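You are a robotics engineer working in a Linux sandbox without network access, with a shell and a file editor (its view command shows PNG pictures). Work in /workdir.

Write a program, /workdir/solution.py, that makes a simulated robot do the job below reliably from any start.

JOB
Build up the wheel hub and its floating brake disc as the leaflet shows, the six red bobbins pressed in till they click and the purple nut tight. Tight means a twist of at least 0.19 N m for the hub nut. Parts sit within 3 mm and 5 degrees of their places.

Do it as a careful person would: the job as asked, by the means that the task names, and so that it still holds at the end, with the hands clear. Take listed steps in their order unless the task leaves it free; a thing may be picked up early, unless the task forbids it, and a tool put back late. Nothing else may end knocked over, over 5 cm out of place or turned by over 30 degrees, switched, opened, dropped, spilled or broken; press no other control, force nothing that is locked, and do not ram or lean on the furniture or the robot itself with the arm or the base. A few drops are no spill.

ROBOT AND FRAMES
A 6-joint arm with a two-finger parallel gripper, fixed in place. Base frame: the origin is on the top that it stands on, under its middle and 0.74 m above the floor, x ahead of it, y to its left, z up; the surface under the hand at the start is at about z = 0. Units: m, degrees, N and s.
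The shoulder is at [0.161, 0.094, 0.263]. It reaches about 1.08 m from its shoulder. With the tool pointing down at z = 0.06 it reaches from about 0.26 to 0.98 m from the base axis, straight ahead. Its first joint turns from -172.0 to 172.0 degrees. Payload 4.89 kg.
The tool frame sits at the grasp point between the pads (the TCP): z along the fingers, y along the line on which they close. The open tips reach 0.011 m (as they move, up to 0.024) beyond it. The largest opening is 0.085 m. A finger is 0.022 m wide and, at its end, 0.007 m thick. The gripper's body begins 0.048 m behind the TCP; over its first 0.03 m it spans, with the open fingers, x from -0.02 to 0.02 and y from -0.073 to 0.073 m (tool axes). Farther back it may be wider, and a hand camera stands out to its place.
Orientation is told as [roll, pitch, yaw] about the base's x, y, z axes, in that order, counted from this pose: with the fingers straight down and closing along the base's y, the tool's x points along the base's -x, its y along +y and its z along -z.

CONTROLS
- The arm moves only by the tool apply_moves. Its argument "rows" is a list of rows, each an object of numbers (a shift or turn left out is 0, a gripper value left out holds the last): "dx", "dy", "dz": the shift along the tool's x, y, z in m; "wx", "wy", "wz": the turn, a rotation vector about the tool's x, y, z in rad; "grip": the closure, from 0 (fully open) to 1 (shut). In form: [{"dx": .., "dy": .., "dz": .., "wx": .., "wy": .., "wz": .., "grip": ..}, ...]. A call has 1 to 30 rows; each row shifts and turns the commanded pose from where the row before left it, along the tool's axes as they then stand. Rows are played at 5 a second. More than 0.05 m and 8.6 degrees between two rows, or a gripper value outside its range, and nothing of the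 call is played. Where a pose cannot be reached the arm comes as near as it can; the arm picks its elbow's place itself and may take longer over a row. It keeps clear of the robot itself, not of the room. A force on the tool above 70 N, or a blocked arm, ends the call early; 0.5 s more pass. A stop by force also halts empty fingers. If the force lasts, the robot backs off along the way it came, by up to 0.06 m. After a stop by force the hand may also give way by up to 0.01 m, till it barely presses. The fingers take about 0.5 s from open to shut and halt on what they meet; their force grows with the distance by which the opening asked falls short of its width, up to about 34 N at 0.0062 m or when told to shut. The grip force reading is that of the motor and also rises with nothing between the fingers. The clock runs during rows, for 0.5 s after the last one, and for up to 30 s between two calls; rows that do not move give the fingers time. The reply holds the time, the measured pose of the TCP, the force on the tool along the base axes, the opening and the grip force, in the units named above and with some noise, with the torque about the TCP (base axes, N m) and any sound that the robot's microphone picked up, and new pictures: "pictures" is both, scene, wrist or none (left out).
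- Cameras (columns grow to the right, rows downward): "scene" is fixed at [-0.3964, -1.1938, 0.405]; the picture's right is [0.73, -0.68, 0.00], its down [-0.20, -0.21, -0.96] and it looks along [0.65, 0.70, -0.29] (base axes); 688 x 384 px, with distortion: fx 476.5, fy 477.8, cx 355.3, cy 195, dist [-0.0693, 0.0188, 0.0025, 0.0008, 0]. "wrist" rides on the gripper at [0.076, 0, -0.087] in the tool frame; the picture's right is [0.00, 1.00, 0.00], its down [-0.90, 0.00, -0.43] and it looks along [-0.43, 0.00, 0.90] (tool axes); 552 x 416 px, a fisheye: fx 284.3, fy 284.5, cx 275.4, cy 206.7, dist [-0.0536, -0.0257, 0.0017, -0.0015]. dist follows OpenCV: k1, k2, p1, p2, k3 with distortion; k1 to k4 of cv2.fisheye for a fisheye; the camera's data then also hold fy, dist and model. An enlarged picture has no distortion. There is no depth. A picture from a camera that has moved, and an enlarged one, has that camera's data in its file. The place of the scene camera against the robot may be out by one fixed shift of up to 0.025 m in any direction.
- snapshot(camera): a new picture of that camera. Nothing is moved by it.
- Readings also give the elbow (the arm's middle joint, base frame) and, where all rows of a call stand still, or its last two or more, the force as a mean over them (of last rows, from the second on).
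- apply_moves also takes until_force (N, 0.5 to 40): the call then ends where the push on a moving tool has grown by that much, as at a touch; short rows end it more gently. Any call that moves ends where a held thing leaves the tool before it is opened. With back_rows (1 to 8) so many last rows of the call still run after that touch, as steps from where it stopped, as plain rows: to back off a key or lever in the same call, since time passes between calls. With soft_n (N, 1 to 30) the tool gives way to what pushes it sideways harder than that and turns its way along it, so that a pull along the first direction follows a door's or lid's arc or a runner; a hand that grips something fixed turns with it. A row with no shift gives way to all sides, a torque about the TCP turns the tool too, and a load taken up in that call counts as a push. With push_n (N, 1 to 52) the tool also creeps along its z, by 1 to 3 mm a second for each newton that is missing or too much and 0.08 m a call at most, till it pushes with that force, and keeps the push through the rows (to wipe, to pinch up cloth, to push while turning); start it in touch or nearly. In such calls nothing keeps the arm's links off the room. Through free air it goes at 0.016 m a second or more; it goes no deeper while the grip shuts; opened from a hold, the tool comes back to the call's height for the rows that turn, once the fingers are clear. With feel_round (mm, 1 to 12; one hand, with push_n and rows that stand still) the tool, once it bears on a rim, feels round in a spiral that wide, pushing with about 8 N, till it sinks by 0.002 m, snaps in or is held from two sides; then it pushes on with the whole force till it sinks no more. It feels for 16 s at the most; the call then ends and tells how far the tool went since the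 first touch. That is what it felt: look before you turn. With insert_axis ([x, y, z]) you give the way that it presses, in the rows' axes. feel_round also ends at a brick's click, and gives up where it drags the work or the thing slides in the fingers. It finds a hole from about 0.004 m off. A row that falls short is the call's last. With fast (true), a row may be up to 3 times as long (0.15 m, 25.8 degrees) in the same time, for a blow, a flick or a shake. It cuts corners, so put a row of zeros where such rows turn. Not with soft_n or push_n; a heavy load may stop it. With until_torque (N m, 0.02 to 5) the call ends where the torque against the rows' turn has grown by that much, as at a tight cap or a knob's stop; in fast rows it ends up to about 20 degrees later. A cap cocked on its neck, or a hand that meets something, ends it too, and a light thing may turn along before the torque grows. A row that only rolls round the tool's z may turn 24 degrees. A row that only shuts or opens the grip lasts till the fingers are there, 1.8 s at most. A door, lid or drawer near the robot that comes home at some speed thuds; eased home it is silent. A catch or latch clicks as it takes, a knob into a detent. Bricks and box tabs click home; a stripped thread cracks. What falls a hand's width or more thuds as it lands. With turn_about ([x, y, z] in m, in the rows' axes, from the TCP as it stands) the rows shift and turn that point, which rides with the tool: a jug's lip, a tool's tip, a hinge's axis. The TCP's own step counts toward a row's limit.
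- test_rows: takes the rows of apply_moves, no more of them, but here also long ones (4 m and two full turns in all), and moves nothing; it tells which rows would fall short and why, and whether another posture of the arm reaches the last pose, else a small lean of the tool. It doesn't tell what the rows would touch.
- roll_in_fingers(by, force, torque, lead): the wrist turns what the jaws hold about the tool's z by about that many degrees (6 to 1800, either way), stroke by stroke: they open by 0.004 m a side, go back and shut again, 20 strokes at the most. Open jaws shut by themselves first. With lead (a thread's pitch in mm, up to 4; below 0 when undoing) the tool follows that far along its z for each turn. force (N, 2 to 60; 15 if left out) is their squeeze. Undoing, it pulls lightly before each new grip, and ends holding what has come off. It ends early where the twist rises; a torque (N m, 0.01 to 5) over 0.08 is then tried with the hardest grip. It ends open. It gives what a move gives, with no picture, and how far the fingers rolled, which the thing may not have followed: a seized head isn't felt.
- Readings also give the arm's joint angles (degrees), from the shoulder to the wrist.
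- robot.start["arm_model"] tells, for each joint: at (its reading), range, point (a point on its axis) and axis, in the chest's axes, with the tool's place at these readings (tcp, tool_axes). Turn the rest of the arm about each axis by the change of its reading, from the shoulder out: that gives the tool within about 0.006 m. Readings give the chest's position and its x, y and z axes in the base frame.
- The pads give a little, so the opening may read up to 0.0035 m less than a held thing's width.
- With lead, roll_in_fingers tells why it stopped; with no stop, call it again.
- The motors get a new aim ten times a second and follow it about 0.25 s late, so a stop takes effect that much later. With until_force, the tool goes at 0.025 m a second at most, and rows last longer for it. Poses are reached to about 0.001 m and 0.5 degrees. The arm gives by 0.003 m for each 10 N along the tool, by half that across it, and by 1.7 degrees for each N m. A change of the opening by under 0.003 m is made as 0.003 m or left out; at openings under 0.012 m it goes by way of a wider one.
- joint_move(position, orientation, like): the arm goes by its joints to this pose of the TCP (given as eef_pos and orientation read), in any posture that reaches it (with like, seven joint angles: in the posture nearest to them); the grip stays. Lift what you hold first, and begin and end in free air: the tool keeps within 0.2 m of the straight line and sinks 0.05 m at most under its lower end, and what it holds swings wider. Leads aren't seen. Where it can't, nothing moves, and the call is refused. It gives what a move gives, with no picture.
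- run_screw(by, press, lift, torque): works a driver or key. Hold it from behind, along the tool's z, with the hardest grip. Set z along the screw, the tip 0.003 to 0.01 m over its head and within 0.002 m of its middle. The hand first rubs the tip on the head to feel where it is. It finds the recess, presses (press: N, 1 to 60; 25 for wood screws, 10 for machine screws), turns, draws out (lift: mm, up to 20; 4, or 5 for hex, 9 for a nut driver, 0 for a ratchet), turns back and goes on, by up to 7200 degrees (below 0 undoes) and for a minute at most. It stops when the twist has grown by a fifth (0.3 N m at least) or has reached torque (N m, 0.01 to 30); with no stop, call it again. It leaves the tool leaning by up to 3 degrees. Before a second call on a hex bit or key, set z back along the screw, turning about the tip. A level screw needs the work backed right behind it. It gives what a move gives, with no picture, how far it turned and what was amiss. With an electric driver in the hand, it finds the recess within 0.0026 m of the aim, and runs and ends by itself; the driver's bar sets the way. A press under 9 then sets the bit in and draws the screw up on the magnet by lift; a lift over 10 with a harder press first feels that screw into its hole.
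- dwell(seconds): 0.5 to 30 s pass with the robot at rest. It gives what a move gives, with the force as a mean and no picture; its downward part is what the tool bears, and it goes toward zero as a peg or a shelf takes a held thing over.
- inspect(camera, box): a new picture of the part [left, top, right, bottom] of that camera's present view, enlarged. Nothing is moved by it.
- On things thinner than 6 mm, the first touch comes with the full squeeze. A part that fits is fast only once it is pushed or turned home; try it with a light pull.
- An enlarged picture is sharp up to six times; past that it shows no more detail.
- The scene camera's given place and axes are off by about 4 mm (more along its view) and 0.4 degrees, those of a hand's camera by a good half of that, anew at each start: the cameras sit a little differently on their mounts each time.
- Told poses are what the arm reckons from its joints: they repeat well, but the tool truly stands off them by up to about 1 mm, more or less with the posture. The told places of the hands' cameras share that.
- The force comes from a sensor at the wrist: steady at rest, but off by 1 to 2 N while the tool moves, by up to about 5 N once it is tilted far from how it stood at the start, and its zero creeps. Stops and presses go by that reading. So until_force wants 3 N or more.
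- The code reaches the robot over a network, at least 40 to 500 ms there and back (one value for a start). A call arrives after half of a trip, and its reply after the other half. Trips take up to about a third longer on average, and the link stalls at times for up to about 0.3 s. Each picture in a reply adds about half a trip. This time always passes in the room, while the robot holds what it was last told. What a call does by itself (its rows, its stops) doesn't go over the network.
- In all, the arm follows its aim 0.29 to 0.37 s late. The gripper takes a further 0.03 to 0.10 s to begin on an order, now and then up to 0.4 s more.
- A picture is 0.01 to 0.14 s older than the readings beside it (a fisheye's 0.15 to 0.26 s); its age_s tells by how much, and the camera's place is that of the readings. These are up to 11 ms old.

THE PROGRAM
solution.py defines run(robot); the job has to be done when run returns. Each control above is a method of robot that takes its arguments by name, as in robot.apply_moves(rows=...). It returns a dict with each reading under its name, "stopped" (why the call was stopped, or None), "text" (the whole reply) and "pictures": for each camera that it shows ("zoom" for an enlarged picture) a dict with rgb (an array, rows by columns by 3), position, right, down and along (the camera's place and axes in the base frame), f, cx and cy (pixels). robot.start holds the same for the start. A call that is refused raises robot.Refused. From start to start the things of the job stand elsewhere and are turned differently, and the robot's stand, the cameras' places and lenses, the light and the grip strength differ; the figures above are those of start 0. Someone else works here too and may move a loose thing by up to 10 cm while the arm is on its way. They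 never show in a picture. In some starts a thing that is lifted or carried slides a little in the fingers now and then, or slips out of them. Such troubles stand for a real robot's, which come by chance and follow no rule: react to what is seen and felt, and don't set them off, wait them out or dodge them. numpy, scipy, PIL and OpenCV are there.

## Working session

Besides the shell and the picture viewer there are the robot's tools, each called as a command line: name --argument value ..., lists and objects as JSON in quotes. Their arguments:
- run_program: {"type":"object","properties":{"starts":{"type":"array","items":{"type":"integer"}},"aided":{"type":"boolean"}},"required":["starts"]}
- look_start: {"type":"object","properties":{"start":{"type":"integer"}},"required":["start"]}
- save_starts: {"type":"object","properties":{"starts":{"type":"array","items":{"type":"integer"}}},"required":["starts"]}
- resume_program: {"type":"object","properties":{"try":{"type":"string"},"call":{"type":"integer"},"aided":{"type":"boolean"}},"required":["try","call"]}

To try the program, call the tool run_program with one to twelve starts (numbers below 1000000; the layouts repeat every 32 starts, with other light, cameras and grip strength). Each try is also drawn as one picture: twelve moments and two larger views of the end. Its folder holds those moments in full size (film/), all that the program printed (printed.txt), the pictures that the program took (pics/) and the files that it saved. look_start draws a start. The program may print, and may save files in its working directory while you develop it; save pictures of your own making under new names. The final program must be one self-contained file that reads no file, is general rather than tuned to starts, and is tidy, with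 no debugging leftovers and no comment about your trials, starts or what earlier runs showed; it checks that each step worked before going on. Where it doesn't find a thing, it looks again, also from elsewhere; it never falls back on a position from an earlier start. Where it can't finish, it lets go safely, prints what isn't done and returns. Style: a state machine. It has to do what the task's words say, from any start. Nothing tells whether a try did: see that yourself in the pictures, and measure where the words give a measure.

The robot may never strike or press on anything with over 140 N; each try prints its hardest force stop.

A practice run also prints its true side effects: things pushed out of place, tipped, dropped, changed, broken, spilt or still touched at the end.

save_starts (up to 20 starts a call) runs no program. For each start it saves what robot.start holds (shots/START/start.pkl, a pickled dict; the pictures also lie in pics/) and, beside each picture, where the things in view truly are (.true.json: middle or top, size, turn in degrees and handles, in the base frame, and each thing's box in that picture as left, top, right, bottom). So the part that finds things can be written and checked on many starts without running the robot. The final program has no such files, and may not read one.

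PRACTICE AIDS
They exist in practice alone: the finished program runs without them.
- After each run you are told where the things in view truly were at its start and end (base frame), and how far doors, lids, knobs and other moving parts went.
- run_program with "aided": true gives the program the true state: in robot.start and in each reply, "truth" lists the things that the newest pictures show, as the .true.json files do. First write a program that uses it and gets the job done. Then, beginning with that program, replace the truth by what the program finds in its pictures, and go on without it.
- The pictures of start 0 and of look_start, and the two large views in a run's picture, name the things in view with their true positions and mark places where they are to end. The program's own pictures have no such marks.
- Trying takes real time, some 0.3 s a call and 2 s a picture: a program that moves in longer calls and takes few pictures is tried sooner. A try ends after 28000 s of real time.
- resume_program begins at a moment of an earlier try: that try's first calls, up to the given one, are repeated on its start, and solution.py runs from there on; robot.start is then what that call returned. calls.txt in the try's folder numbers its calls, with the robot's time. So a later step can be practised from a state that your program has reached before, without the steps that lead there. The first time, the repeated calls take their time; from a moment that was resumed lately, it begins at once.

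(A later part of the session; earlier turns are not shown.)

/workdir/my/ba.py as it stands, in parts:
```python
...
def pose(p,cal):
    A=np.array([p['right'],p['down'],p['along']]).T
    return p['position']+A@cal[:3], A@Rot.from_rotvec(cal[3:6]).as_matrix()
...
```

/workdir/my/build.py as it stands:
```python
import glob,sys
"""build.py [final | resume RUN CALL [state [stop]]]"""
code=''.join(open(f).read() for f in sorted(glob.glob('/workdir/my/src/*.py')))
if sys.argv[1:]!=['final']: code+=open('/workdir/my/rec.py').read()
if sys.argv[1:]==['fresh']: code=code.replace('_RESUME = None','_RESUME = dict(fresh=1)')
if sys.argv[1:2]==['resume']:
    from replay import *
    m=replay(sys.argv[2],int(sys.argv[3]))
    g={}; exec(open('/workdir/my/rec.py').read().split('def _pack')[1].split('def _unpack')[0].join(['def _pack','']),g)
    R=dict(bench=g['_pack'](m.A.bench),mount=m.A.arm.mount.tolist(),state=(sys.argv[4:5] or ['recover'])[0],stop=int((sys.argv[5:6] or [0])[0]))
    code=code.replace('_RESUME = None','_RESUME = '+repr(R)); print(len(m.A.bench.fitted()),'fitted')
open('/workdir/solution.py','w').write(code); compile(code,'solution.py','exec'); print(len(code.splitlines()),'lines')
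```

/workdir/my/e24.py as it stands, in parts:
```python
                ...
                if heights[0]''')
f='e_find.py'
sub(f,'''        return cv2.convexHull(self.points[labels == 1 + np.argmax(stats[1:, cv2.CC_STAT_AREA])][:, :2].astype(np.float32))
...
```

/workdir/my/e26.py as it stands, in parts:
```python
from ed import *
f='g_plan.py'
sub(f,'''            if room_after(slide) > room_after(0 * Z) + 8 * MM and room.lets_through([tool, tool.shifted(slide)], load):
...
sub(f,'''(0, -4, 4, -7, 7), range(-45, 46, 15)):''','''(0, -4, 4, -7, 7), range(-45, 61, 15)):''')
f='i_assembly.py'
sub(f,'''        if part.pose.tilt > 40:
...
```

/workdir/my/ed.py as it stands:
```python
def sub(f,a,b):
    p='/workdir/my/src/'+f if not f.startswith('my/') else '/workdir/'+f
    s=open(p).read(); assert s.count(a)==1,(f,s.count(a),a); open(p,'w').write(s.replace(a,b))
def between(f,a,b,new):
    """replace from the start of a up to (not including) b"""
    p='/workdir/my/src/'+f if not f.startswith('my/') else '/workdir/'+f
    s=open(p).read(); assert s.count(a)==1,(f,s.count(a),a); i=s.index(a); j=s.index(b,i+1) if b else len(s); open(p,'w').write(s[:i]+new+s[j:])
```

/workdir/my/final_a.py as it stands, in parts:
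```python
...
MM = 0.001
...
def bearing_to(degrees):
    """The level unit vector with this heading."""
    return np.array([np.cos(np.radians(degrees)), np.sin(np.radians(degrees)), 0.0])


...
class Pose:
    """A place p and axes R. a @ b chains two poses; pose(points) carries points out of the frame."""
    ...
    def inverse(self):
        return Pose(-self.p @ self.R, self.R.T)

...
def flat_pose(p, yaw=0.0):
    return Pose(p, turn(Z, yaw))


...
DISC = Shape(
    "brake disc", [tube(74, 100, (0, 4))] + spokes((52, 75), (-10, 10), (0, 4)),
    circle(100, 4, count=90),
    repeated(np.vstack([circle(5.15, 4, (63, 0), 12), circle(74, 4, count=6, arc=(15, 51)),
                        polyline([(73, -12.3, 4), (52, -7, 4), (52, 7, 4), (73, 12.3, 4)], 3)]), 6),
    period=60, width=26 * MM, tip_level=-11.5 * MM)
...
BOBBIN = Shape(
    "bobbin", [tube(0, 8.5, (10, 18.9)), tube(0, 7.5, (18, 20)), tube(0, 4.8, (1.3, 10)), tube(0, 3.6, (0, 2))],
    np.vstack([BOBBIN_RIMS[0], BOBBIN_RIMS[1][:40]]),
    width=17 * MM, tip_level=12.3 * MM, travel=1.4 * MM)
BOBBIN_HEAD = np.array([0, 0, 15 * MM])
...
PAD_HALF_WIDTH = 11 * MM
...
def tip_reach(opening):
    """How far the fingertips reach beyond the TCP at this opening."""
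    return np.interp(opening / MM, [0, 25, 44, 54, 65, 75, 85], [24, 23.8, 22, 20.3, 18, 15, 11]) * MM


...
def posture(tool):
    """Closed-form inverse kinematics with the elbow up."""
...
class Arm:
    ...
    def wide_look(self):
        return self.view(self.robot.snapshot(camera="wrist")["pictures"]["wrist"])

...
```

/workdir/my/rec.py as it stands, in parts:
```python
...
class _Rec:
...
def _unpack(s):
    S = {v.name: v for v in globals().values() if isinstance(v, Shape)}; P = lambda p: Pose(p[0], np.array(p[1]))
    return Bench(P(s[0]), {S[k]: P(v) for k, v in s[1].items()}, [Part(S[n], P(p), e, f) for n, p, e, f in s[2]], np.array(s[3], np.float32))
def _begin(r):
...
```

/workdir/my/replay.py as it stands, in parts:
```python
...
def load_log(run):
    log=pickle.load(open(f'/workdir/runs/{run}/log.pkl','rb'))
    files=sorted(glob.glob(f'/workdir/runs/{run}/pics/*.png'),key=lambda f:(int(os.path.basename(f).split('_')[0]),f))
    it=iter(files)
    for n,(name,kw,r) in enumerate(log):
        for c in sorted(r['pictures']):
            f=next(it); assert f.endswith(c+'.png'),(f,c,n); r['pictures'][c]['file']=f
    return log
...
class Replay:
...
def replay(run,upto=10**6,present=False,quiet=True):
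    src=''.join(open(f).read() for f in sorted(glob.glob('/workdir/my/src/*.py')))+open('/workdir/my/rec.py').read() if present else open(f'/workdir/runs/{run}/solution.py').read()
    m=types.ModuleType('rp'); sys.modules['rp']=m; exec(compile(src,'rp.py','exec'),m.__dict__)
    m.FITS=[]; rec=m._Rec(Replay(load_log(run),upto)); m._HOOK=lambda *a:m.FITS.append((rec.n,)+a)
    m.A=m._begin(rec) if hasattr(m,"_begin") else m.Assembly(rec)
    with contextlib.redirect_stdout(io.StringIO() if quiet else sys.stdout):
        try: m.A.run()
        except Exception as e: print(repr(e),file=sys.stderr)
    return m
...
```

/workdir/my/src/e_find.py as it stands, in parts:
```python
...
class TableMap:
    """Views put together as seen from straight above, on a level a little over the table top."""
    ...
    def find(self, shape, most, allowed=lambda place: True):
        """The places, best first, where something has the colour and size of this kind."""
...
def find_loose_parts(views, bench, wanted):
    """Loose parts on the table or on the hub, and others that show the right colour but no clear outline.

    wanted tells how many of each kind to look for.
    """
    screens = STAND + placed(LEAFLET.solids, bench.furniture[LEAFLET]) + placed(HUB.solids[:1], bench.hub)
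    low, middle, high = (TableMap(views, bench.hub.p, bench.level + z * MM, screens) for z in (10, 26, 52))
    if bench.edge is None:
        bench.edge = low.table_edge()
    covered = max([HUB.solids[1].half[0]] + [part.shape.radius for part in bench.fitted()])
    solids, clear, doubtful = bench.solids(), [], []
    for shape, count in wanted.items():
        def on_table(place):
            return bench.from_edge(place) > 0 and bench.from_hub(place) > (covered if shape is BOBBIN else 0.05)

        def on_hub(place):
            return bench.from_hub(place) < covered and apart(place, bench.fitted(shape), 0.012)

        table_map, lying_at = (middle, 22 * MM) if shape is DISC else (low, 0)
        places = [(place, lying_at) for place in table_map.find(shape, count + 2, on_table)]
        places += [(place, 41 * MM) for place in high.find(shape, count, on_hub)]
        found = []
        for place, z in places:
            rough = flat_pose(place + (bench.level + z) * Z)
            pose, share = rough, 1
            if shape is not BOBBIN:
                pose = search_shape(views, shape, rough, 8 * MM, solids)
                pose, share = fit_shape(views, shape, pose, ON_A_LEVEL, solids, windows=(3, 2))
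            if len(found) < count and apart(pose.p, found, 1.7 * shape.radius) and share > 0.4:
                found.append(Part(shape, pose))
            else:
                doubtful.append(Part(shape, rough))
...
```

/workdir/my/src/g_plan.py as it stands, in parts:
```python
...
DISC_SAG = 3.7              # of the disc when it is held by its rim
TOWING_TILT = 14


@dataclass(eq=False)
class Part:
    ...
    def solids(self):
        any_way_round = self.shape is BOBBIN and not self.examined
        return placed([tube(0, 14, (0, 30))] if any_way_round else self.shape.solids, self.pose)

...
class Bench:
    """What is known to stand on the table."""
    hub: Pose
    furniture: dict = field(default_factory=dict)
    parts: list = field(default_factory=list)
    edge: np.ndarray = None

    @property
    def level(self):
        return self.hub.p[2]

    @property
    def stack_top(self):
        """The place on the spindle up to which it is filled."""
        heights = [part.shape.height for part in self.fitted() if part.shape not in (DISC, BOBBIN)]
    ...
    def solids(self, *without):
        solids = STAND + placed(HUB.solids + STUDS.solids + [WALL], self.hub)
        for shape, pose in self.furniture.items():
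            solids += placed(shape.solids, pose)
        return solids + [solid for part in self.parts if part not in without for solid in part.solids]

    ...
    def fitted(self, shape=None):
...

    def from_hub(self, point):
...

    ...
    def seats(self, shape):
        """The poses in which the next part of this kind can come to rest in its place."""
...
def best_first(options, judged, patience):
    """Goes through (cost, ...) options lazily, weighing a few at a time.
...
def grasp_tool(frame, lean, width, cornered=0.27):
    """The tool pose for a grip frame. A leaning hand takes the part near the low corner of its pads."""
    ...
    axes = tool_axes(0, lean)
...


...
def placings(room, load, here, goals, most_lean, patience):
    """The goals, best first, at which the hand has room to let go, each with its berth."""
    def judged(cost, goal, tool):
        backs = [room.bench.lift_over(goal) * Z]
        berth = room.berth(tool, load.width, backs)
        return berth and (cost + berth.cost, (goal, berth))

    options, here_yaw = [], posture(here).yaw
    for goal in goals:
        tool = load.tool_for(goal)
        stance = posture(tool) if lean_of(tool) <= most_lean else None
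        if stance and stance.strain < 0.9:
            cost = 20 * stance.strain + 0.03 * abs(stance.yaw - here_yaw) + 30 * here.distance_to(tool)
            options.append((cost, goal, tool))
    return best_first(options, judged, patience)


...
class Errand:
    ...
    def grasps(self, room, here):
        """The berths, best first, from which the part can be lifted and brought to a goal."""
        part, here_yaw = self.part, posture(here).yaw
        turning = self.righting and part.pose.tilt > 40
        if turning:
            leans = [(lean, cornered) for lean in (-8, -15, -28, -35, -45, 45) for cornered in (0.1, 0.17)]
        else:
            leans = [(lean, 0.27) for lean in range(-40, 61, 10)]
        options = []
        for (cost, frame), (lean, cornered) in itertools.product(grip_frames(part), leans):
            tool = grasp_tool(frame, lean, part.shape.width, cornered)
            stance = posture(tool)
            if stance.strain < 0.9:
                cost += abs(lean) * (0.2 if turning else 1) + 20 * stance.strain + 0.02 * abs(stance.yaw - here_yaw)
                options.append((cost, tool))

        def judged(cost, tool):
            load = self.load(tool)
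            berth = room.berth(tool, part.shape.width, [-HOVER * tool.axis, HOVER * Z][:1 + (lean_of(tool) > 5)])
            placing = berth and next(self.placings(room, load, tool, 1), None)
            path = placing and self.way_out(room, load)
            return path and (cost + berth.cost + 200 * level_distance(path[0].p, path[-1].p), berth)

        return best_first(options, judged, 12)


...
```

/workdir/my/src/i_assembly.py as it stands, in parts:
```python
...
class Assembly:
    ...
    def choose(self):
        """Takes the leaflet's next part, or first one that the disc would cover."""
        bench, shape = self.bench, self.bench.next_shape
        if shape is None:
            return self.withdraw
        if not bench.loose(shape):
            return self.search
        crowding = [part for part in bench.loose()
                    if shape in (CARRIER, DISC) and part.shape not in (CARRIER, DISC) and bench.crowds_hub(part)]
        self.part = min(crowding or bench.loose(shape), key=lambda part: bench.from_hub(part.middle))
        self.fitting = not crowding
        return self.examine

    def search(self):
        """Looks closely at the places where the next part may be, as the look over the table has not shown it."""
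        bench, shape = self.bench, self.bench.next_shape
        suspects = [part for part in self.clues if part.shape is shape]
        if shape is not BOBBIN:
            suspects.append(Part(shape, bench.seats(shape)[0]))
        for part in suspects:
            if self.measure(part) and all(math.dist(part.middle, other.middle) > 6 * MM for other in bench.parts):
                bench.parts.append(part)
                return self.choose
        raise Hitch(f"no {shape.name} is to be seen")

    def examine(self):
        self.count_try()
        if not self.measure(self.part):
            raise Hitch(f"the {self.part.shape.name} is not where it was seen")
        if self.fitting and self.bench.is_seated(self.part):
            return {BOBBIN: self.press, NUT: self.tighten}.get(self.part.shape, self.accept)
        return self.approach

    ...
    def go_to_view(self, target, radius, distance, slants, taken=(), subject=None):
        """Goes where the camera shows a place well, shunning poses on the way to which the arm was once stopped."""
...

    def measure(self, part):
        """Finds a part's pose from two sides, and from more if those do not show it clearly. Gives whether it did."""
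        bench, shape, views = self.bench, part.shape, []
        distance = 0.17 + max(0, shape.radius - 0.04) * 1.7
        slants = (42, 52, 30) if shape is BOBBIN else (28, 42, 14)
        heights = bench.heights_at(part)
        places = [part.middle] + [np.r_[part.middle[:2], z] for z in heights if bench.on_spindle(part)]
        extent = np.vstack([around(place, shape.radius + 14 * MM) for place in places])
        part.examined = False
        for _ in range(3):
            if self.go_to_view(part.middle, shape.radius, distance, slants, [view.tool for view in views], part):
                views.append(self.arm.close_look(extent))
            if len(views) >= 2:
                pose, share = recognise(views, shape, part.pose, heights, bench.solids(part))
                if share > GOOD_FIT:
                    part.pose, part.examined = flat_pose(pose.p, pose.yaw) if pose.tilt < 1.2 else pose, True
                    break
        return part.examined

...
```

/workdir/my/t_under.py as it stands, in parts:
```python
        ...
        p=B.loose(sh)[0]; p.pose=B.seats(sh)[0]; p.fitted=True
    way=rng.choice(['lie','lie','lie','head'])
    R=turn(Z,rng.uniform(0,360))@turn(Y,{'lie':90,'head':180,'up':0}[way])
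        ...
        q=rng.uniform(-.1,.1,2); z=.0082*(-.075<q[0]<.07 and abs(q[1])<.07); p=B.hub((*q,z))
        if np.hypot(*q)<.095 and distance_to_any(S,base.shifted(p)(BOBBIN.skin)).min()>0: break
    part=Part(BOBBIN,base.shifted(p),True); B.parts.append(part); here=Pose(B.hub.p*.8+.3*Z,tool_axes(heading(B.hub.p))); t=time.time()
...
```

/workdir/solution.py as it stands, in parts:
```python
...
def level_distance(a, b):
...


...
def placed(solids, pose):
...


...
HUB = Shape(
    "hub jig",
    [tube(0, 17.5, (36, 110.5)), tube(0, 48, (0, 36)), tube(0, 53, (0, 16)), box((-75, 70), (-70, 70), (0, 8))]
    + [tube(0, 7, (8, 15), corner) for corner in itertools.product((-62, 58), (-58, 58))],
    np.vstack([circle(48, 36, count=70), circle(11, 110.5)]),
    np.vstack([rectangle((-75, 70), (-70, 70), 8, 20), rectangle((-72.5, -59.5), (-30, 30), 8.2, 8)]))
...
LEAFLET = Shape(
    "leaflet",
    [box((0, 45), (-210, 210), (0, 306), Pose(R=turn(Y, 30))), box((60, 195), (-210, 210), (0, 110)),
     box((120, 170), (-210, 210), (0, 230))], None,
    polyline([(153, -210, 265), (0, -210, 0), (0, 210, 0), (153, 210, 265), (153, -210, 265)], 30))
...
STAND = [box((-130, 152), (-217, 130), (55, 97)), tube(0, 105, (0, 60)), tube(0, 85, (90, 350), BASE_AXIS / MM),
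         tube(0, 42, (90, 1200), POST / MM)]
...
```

View /workdir/my/a.png

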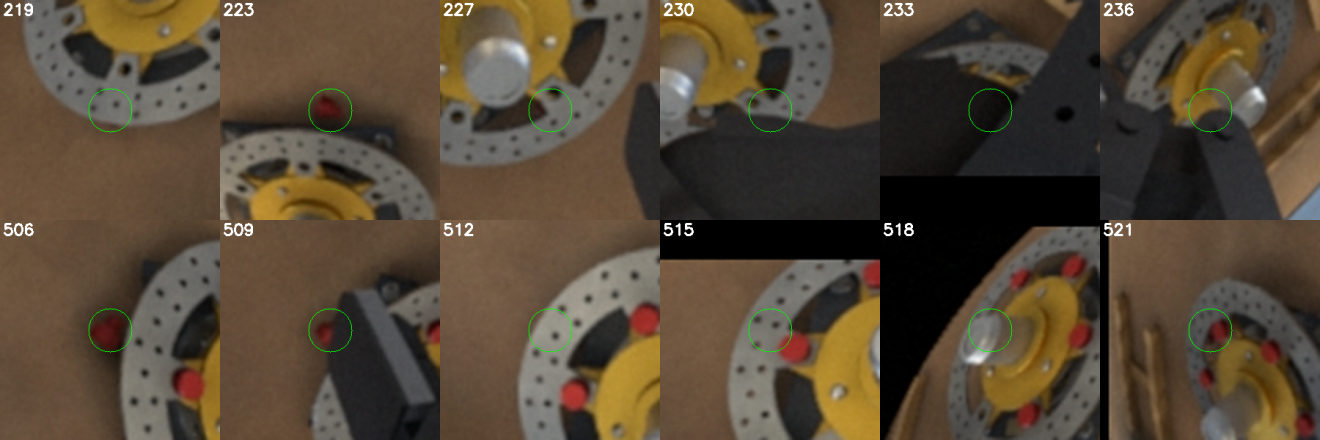

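```bash
cd /workdir/my && cat > e27.py <<'EOF'
from ed import *
f='e_find.py'
sub(f,'''    low, middle, high = (TableMap(views, bench.hub.p, bench.level + z * MM, screens) for z in (10, 26, 52))
''','''    stack = [solid for part in bench.fitted() for solid in part.solids]
    low = TableMap(views, bench.hub.p, bench.level + 10 * MM, screens + stack)
    middle, high = (TableMap(views, bench.hub.p, bench.level + z * MM, screens) for z in (26, 52))
''')
sub(f,'''bench.from_hub(place) > (covered if shape is BOBBIN else 0.05)''','''bench.from_hub(place) > 0.05''')
f='g_plan.py'
between(f,'''        options, here_yaw = [], posture(here).yaw
        for yaw, aside, lean in''','''        return best_first(options, judged, 12)''','''        head, options, here_yaw = self.part.pose(BOBBIN_HEAD), [], posture(here).yaw
        for yaw, aside, lean in itertools.product(range(0, 360, 15), (0, -3, 3, -7, 7), DRAGGING_LEANS):
            frame = flat_pose(head, yaw)
            skin = (frame.inverse() @ self.part.pose)(BOBBIN.skin)
            low, high = skin.min(0), skin.max(0)
            tool = grasp_tool(frame @ Pose((aside * MM, (low[1] + high[1]) / 2, low[2] + 2 * MM)), lean, BOBBIN.width)
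            x, _, z = tool.inverse()(head)
            covered, stance = min(PAD_HALF_WIDTH - abs(x), tip_reach(BOBBIN.width) - z), posture(tool)
            if covered > 2 * MM and stance.strain < 0.9:
                cost = 0.3 * abs(lean) - 3 * covered / MM + 20 * stance.strain + 0.02 * abs(stance.yaw - here_yaw)
                options.append((cost, tool))
''')
sub(f,'''TOWING_TILT = 14
''','''TOWING_TILT = 14
DRAGGING_LEANS = (-45, -30, -15, 0, 15, 30, 45, 54, 62, 68)
''')
f='i_assembly.py'
between(f,'''        bench, shape = self.bench, self.bench.next_shape
        suspects = ''','''            if self.measure(part) and all(''','''        bench, shape = self.bench, self.bench.next_shape
        for part in self.suspects(shape):
''')
sub(f,'''    def measure(self, part):
''','''    def suspects(self, shape):
        """Guesses at a missing part: where it was or its colour showed, in its own place, or under the disc."""
        bench = self.bench
        yield from (part for part in self.clues if part.shape is shape)
        if shape is not BOBBIN:
            yield Part(shape, bench.seats(shape)[0])
        for a in range(0, 360, 60) if bench.fitted(DISC) else ():
            if self.go_to_view(bench.hub(0.085 * bearing_to(a)), 0.01, 0.25, (50, 58, 42)):
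                clear, doubtful = find_loose_parts([self.arm.wide_look()], bench, {shape: 2})
                yield from filter(bench.crowds_hub, clear + doubtful)

    def measure(self, part):
''')
sub(f,'''(42, 52, 30) if shape''','''(42, 52, 30, 60) if shape''')
EOF
python3 e27.py; python3 lint.py
sed -e 's/if np.hypot(\*q)<.095 and/if np.hypot(*q)<.1 and z==0 and/' -e "s/'lie','head'\]/'up','head']/" t_under.py > t_under2.py
for s in 1 2; do timeout 500 python3 t_under2.py $s 25 > o_$s.txt 2>&1 & done; wait; sort o_[12].txt
```

```text
2055 lines; >100:195 >110:72 >120:0 >130:0
NONE 0 lie [-10.  91.] r92 z0 3s 
NONE 0 lie [30. 90.] r95 z0 3s 
NONE 0 lie [83. 47.] r95 z0 3s 
NONE 1 head [ 95. -31.] r100 z0 2s 
NONE 11 lie [-42. -80.] r91 z0 3s 
NONE 2 lie [-19.  95.] r97 z0 2s 
NONE 20 head [-97.  -1.] r97 z0 2s 
NONE 20 up [83. 34.] r90 z0 5s 
NONE 22 head [-85.  -2.] r85 z0 3s 
NONE 22 up [ 78. -51.] r94 z0 5s 
NONE 22 up [ 93. -20.] r95 z0 5s 
NONE 24 head [ 90. -38.] r97 z0 3s 
NONE 24 head [-4. 79.] r79 z0 3s 
NONE 26 head [ 96. -11.] r97 z0 3s 
NONE 26 lie [-36.  85.] r92 z0 3s 
NONE 27 lie [94.  3.] r94 z0 3s 
NONE 27 lie [95. 23.] r98 z0 3s 
NONE 3 lie [ 1. 87.] r87 z0 3s 
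NONE 31 lie [-95. -11.] r95 z0 2s 
NONE 6 up [-58.  81.] r100 z0 4s 
NONE 7 lie [-23.  95.] r97 z0 5s 
NONE 8 lie [-85.  49.] r98 z0 2s 
drag 14 lie [-91.  25.] r94 z0 3s lean45 c9
drag 19 up [93. 29.] r97 z0 5s lean30 c16
drag 24 lie [19. 84.] r86 z0 3s lean54 c17
drag 25 lie [-85. -48.] r98 z0 3s lean45 c17
drag 25 up [ 21. -77.] r80 z0 6s lean54 c15
drag 25 up [ 21. -93.] r96 z0 4s lean62 c0
drag 6 up [-22.  95.] r97 z0 4s lean54 c17
drag 8 lie [  5. -99.] r99 z0 2s lean54 c0
drag 8 lie [-42. -79.] r89 z0 3s lean54 c17
drag 9 lie [-21.  88.] r91 z0 3s lean54 c12
park 0 lie [-16. -84.] r85 z0 1s lean60 c6
park 28 head [ -7. -82.] r82 z0 2s lean60 c17
park 7 lie [-40. -89.] r97 z0 1s lean50 c9
right 13 head [46. 82.] r93 z0 1s lean45 c13
right 19 up [ 64. -76.] r100 z0 1s lean60 c14
right 7 lie [-88. -42.] r98 z0 1s lean45 c22
right 7 lie [32. 87.] r92 z0 1s lean45 c13
right 9 lie [-88.  28.] r92 z0 2s lean45 c22
```

```bash
cd /workdir && grep -n "^#.* search" runs/041_start328/dev.txt | head -2; N=$(grep "^#.* search" runs/041_start328/dev.txt | head -1 | sed 's/#\([0-9]*\).*/\1/'); echo $N; cd my && python3 build.py resume 041_start328 $N search 8; sed -n "$((N-2)),$((N+2))p" ../runs/041_start328/calls.txt
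```

```text
170:#486 961s search bobbin
179:#521 1035s search bobbin
486
7 fitted
2150 lines
484 957.3 s apply_moves
485 959.0 s apply_moves
486 960.8 s apply_moves
487 961.1 s test_rows
488 967.4 s apply_movesEnd('end')
```

resume_program --try "041_start328" --call 486 --aided true

```text
start 328: the program ran to its end; ended at 1260 s after 145 calls; force stops 0; side effects: none; picture: runs/042_start328/film.png
truly, at the start (base frame, m): disc carrier middle [0.401, -0.596, 0.01], turned 80.0 degrees; floating brake disc middle [0.235, -0.037, 0.024], turned -91.0 degrees; toothed ring middle [0.264, -0.767, 0.005], turned 120.0 degrees; wheel bearing middle [0.35, -0.435, 0.005], turned 42.0 degrees; bearing spacer middle [0.218, -0.546, 0.008], turned -46.0 degrees; wheel bearing middle [0.374, -0.794, 0.005], turned 36.0 degrees; disc bobbin middle [0.274, -0.376, 0.018], turned 154.0 degrees; disc bobbin middle [0.129, -0.225, 0.01], turned 149.0 degrees; disc bobbin middle [0.282, -0.175, 0.01], turned 118.0 degrees; disc bobbin middle [0.281, -0.425, 0.01], turned 89.0 degrees; disc bobbin middle [0.122, -0.374, 0.01], turned 146.0 degrees; disc bobbin middle [0.109, -0.576, 0.01], turned 59.0 degrees; hub nut middle [0.57, -0.698, 0.006], turned -161.0 degrees; bobbin board middle [0.18, -0.31, 0.009], turned -90.0 degrees
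truly, at the end (base frame, m): disc carrier middle [0.33, -0.31, 0.046], turned 30.0 degrees; floating brake disc middle [0.33, -0.31, 0.043], turned -30.0 degrees; toothed ring middle [0.264, -0.767, 0.005], turned 120.0 degrees; wheel bearing middle [0.311, -0.49, 0.005], turned 41.0 degrees; bearing spacer middle [0.218, -0.546, 0.008], turned -46.0 degrees; wheel bearing middle [0.374, -0.794, 0.005], turned 36.0 degrees; disc bobbin middle [0.276, -0.278, 0.045], turned 18.0 degrees; disc bobbin middle [0.33, -0.373, 0.045], turned 4.0 degrees; disc bobbin middle [0.276, -0.341, 0.045], turned -155.0 degrees; disc bobbin middle [0.385, -0.342, 0.045], turned 70.0 degrees; hub nut middle [0.57, -0.698, 0.006], turned -161.0 degrees; bobbin board middle [0.18, -0.31, 0.009], turned -90.0 degrees; disc rest middle [0.235, -0.037, 0.011], turned -99.0 degrees; leaflet middle [0.589, -0.31, 0.133], turned -90.0 degrees
drag: the bobbin has turned in the fingers | Not finished: the bobbin has turned in the fingers. Not fitt
```

```bash
cd /workdir && cut -c1-190 runs/042_start328/dev.txt
```

```text
#0 0s search 
   rec bobb (357.0,-222.5,8.4)y-31.7t90.2 d=[9.9,-8.1,8.5] a=90.2 s=0.86 err=[-0.5,-0.3,-0.7]
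#10 977s examine bobbin
   rec bobb (356.8,-222.6,8.4)y-33.3t89.4 d=[-0.2,-0.1,0.1] a=2.0 s=0.73 err=[-0.6,-0.0,-0.5]
#16 990s approach bobbin
   Dragging lean 54 yaw 75 open 36 cost 3
   ref bobb (357.0,-222.7,8.4)y-31.6t89.4 d=[0.2,-0.2,0.0] a=1.7 s=0.87 err=[-0.5,-0.5,-0.5]
#24 1012s drag bobbin
Hitch in drag: the bobbin has turned in the fingers
#26 1016s recover bobbin
      #31 p=[0.4304, -0.0312, 0.0244] F=[-0.5, 3.1, 1.8] M=[-0.16, -0.18, 0.24] stopped in row 9: the force on the tool changed by as much as was aske
#34 1038s survey bobbin
#55 1075s take_stock bobbin
   bobb[419,-38,0] toot[287,-370,0] bear[376,-794,0] bear[311,-489,0] spac[218,-546,0] nut[570,-697,0]
   leaflet (162.2,0.2,0.0)y-0.2t0.0 bobbin board (-148.8,1.3,0.0)y0.0t0.0 disc rest (-94.1,273.8,0.0)y80.7t0.0
#55 1075s examine bobbin
   rec bobb (428.9,-49.0,8.5)y-39.1t88.9 d=[9.8,-10.6,8.6] a=88.9 s=0.68 err=[-0.8,-0.6,-0.3]
#61 1101s approach bobbin
   park lean 0 yaw -39 open 31 cost 0
   ref bobb (429.0,-49.0,8.5)y-38.0t88.9 d=[0.0,-0.0,0.0] a=1.1 s=0.78 err=[-0.9,-0.8,-0.3]
#70 1119s carry bobbin
   ref bobb (487.7,-10.7,37.8)y-38.6t89.9 d=[-0.3,-0.4,-0.1] a=1.1 s=0.84 err=[-1.1,-0.5,-0.2]
#73 1122s park bobbin
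      #75 p=[0.4768, 0.0003, 0.0282] F=[-0.2, -0.1, 0.4] M=[0.01, -0.01, 0.01] stopped in row 11: the force on the tool changed by as much as was ask
   left at (488.1,-9.6,8.3)y-38.6t89.9 goal (488.4,-10.0,8.1)y-38.0t88.9
#77 1132s examine bobbin
   rec bobb (489.9,-6.8,8.5)y-39.8t88.7 d=[1.8,2.8,0.2] a=1.9 s=0.70 err=[-0.7,-0.4,-0.2]
#84 1143s approach bobbin
   park lean 28 yaw -40 open 31 cost 0
   ref bobb (489.8,-6.5,8.5)y-38.3t88.7 d=[-0.1,0.3,0.0] a=1.5 s=0.75 err=[-1.0,-0.3,-0.2]
#92 1162s carry bobbin
   ref bobb (427.6,49.1,31.5)y-63.3t1.4 d=[-1.0,-0.5,0.4] a=1.3 s=0.89 err=[-1.3,-0.6,0.5]
#96 1170s park bobbin
      #98 p=[0.4333, 0.0305, 0.0227] F=[0.2, -1.6, 1.2] M=[-0.02, 0.05, -0.02] stopped in row 9: the force on the tool changed by as much as was aske
   left at (428.0,49.2,1.1)y-63.3t1.4 goal (428.3,49.8,0.4)y-63.2t0.0
#100 1180s examine bobbin
   rec bobb (428.4,49.2,-0.4)y0.0t0.0 d=[0.3,-0.0,-1.5] a=1.4 s=0.90 err=[-0.6,-0.8,-0.4]
#108 1199s approach bobbin
   fit lean 0 yaw -255 open 31 cost 0
   ref bobb (428.4,49.2,-0.4)y-0.0t0.0 d=[0.0,0.1,0.0] a=0.0 s=0.85 err=[-0.6,-0.8,-0.4]
#116 1214s carry bobbin
   ref bobb (274.1,-277.9,67.3)y-90.1t0.2 d=[-0.7,-0.4,0.6] a=0.4 s=0.83 err=[-1.0,0.1,0.3]
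#119 1221s lower bobbin
   ref bobb (275.1,-278.0,50.9)y-90.1t0.2 d=[-0.1,-0.4,-0.0] a=0.4 s=0.88 err=[-0.9,-1.0,-0.1]
   sight [-0.04 -0.38  0.  ]
      #133 p=[0.2758, -0.2779, 0.0722] F=[-0.6, 0.2, 0.1] M=[-0.07, -0.04, 0.0] stopped in row 10: the force on the tool changed by as much as was ask
   left at (275.3,-278.5,36.0)y-90.0t0.0 goal (275.4,-278.1,36.0)y-90.0t0.0
#135 1247s press bobbin
      #139 p=[0.2756, -0.2786, 0.0804] F=[-0.1, 0.3, 2.3] M=[0.01, 0.03, 0.02] stopped in row 13: the force on the tool changed by as much as was ask
      #142 p=[0.275, -0.2789, 0.0789] F=[-5.5, 4.4, 27.5] M=[0.08, 0.03, 0.0]  heard: snap
Not finished: the bobbin has turned in the fingers. Not fitted: toothed ring, bearing, spacer, bearing, nut.
```

```bash
cd /workdir/my && cat > e28.py <<'EOF'
from ed import *
f='e_find.py'
between(f,'''    screens = STAND + placed(LEAFLET''','''    if bench.edge is None:''','''    screens = STAND + placed(LEAFLET.solids, bench.furniture[LEAFLET]) + placed(HUB.solids[:1], bench.hub)
    stack = [solid for part in bench.fitted() for solid in part.solids]
    low, middle, high = (TableMap(views, bench.hub.p, bench.level + z * MM, screens) for z in (10, 26, 52))
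    beneath = TableMap(views, bench.hub.p, bench.level + 10 * MM, screens + stack)
''')
sub(f,'''        table_map, lying_at = (middle, 22 * MM) if shape is DISC else (low, 0)
''','''        def blank_looks(find):
            return sum(part.shape is shape and level_distance(part.middle, find[0]) < 0.02 for part in bench.blanks)

        table_map, lying_at = {DISC: (middle, 22 * MM), BOBBIN: (beneath, 0)}.get(shape, (low, 0))
''')
sub(f,'''        for place, z in places:
''','''        for place, z in sorted(places, key=blank_looks):
''')
f='g_plan.py'
sub(f,'''    edge: np.ndarray = None
''','''    blanks: list = field(default_factory=list)      # parts that a close look did not bear out
    edge: np.ndarray = None
''')
f='i_assembly.py'
sub(f,'''        if not self.measure(self.part):
''','''        if not self.measure(self.part):
            self.bench.blanks.append(Part(self.part.shape, self.part.pose))
''')
sub('my/rec.py',"for n, p, e, f in s[2]], np.array(s[3], np.float32))","for n, p, e, f in s[2]], edge=np.array(s[3], np.float32))")
EOF
python3 e28.py; python3 lint.py; sed -n '/^def find_loose_parts/,$p' src/e_find.py
cat > t_stock.py <<'EOF'
"""replays tries and compares each survey's finds with the present source's"""
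import replay as rp
from replay import *
def conv(b):
    P=lambda p:Pose(p.p,p.R); S={v.name:v for v in vars(sol).values() if isinstance(v,Shape)}
    return Bench(P(b.hub),{S[k.name]:P(v) for k,v in b.furniture.items()},[Part(S[p.shape.name],P(p.pose),p.examined,p.fitted) for p in b.parts],edge=b.edge),S
for run in sys.argv[1:]:
    src=open(f'/workdir/runs/{run}/solution.py').read()
    m=types.ModuleType('rp'); sys.modules['rp']=m; exec(compile(src,'rp.py','exec'),m.__dict__)
    rec=m._Rec(Replay(load_log(run),10**6)); old=m.find_loose_parts; out=sys.stdout
    def both(views,bench,wanted):
        r=old(views,bench,wanted)
        if bench.fitted():
            b,S=conv(bench); n=find_loose_parts(views,b,{S[k.name]:c for k,c in wanted.items()})
            d=lambda A,B:[f"{p.shape.name[:4]}{(b.hub.inverse()(p.pose.p)*1000).round().astype(int).tolist()}" for p in A if not any(q.shape.name==p.shape.name and math.dist(p.pose.p,q.pose.p)<.005 for q in B)]
            print(run,rec.n,len(b.fitted()),'lost',d(r[0],n[0]),'new',d(n[0],r[0]),'new doubtful',d(n[1],r[1]),file=out,flush=True)
        return r
    m.find_loose_parts=both
    with contextlib.redirect_stdout(io.StringIO()):
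        try: m._begin(rec).run()
        except Exception as e: print(run,repr(e),file=out)
EOF
(timeout 560 python3 t_stock.py 041_start328 041_start320 041_start323 > o_1.txt 2>&1 &  timeout 560 python3 t_stock.py 041_start327 041_start326 041_start330 > o_2.txt 2>&1; wait); cat o_[12].txt
```

```text
2060 lines; >100:197 >110:73 >120:0 >130:0
def find_loose_parts(views, bench, wanted):
    """Loose parts on the table or on the hub, and others that show the right colour but no clear outline.

    wanted tells how many of each kind to look for.
    """
    screens = STAND + placed(LEAFLET.solids, bench.furniture[LEAFLET]) + placed(HUB.solids[:1], bench.hub)
    stack = [solid for part in bench.fitted() for solid in part.solids]
    low, middle, high = (TableMap(views, bench.hub.p, bench.level + z * MM, screens) for z in (10, 26, 52))
    beneath = TableMap(views, bench.hub.p, bench.level + 10 * MM, screens + stack)
    if bench.edge is None:
        bench.edge = low.table_edge()
    covered = max([HUB.solids[1].half[0]] + [part.shape.radius for part in bench.fitted()])
    solids, clear, doubtful = bench.solids(), [], []
    for shape, count in wanted.items():
        def on_table(place):
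            return bench.from_edge(place) > 0 and bench.from_hub(place) > 0.05

        def on_hub(place):
            return bench.from_hub(place) < covered and apart(place, bench.fitted(shape), 0.012)

        def blank_looks(find):
            return sum(part.shape is shape and level_distance(part.middle, find[0]) < 0.02 for part in bench.blanks)

        table_map, lying_at = {DISC: (middle, 22 * MM), BOBBIN: (beneath, 0)}.get(shape, (low, 0))
        places = [(place, lying_at) for place in table_map.find(shape, count + 2, on_table)]
        places += [(place, 41 * MM) for place in high.find(shape, count, on_hub)]
        found = []
        for place, z in sorted(places, key=blank_looks):
            rough = flat_pose(place + (bench.level + z) * Z)
            pose, share = rough, 1
            if shape is not BOBBIN:
                pose = search_shape(views, shape, rough, 8 * MM, solids)
                pose, share = fit_shape(views, shape, pose, ON_A_LEVEL, solids, windows=(3, 2))
            if len(found) < count and apart(pose.p, found, 1.7 * shape.radius) and share > 0.4:
                found.append(Part(shape, pose))
            else:
                doubtful.append(Part(shape, rough))
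        clear += found
    return clear, doubtful
041_start328 236 2 lost [] new ['bobb[18, 96, 0]'] new doubtful []
041_start328 521 7 lost [] new ['bobb[18, 96, 0]'] new doubtful []
041_start328 543 7 lost [] new ['bobb[18, 96, 0]'] new doubtful []
041_start328 564 7 lost [] new ['bobb[18, 96, 0]'] new doubtful []
041_start328 586 7 lost [] new ['bobb[18, 94, 0]'] new doubtful []
041_start328 605 7 lost [] new ['bobb[18, 96, 0]'] new doubtful []
041_start328 626 7 lost [] new ['bobb[18, 96, 0]'] new doubtful []
041_start320 164 1 lost [] new [] new doubtful []
041_start320 581 9 lost [] new [] new doubtful []
041_start323 173 1 lost [] new [] new doubtful []
041_start323 335 4 lost [] new [] new doubtful []
041_start323 680 11 lost [] new [] new doubtful []
041_start327 539 8 lost [] new [] new doubtful []
041_start327 577 8 lost [] new [] new doubtful []
041_start326 205 1 lost [] new [] new doubtful []
041_start330 425 10 lost [] new [] new doubtful []
```

```bash
cd /workdir && python3 my/build.py final && python3 my/lint.py; wc -l solution.py; python3 -c "import ast;ast.parse(open('solution.py').read())"; ls runs | tail -30; grep -n "open(\|pickle\|savez\|imwrite" solution.py
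```

```text
2060 lines
2060 lines; >100:197 >110:73 >120:0 >130:0
2060 solution.py
038_start113
038_start114
038_start115
038_start116
038_start117
038_start132
039_start214
039_start215
039_start216
039_start217
039_start218
039_start219
039_start220
039_start221
039_start222
039_start223
040_start218
041_start320
041_start321
041_start322
041_start323
041_start324
041_start325
041_start326
041_start327
041_start328
041_start329
041_start330
041_start331
042_start328
```

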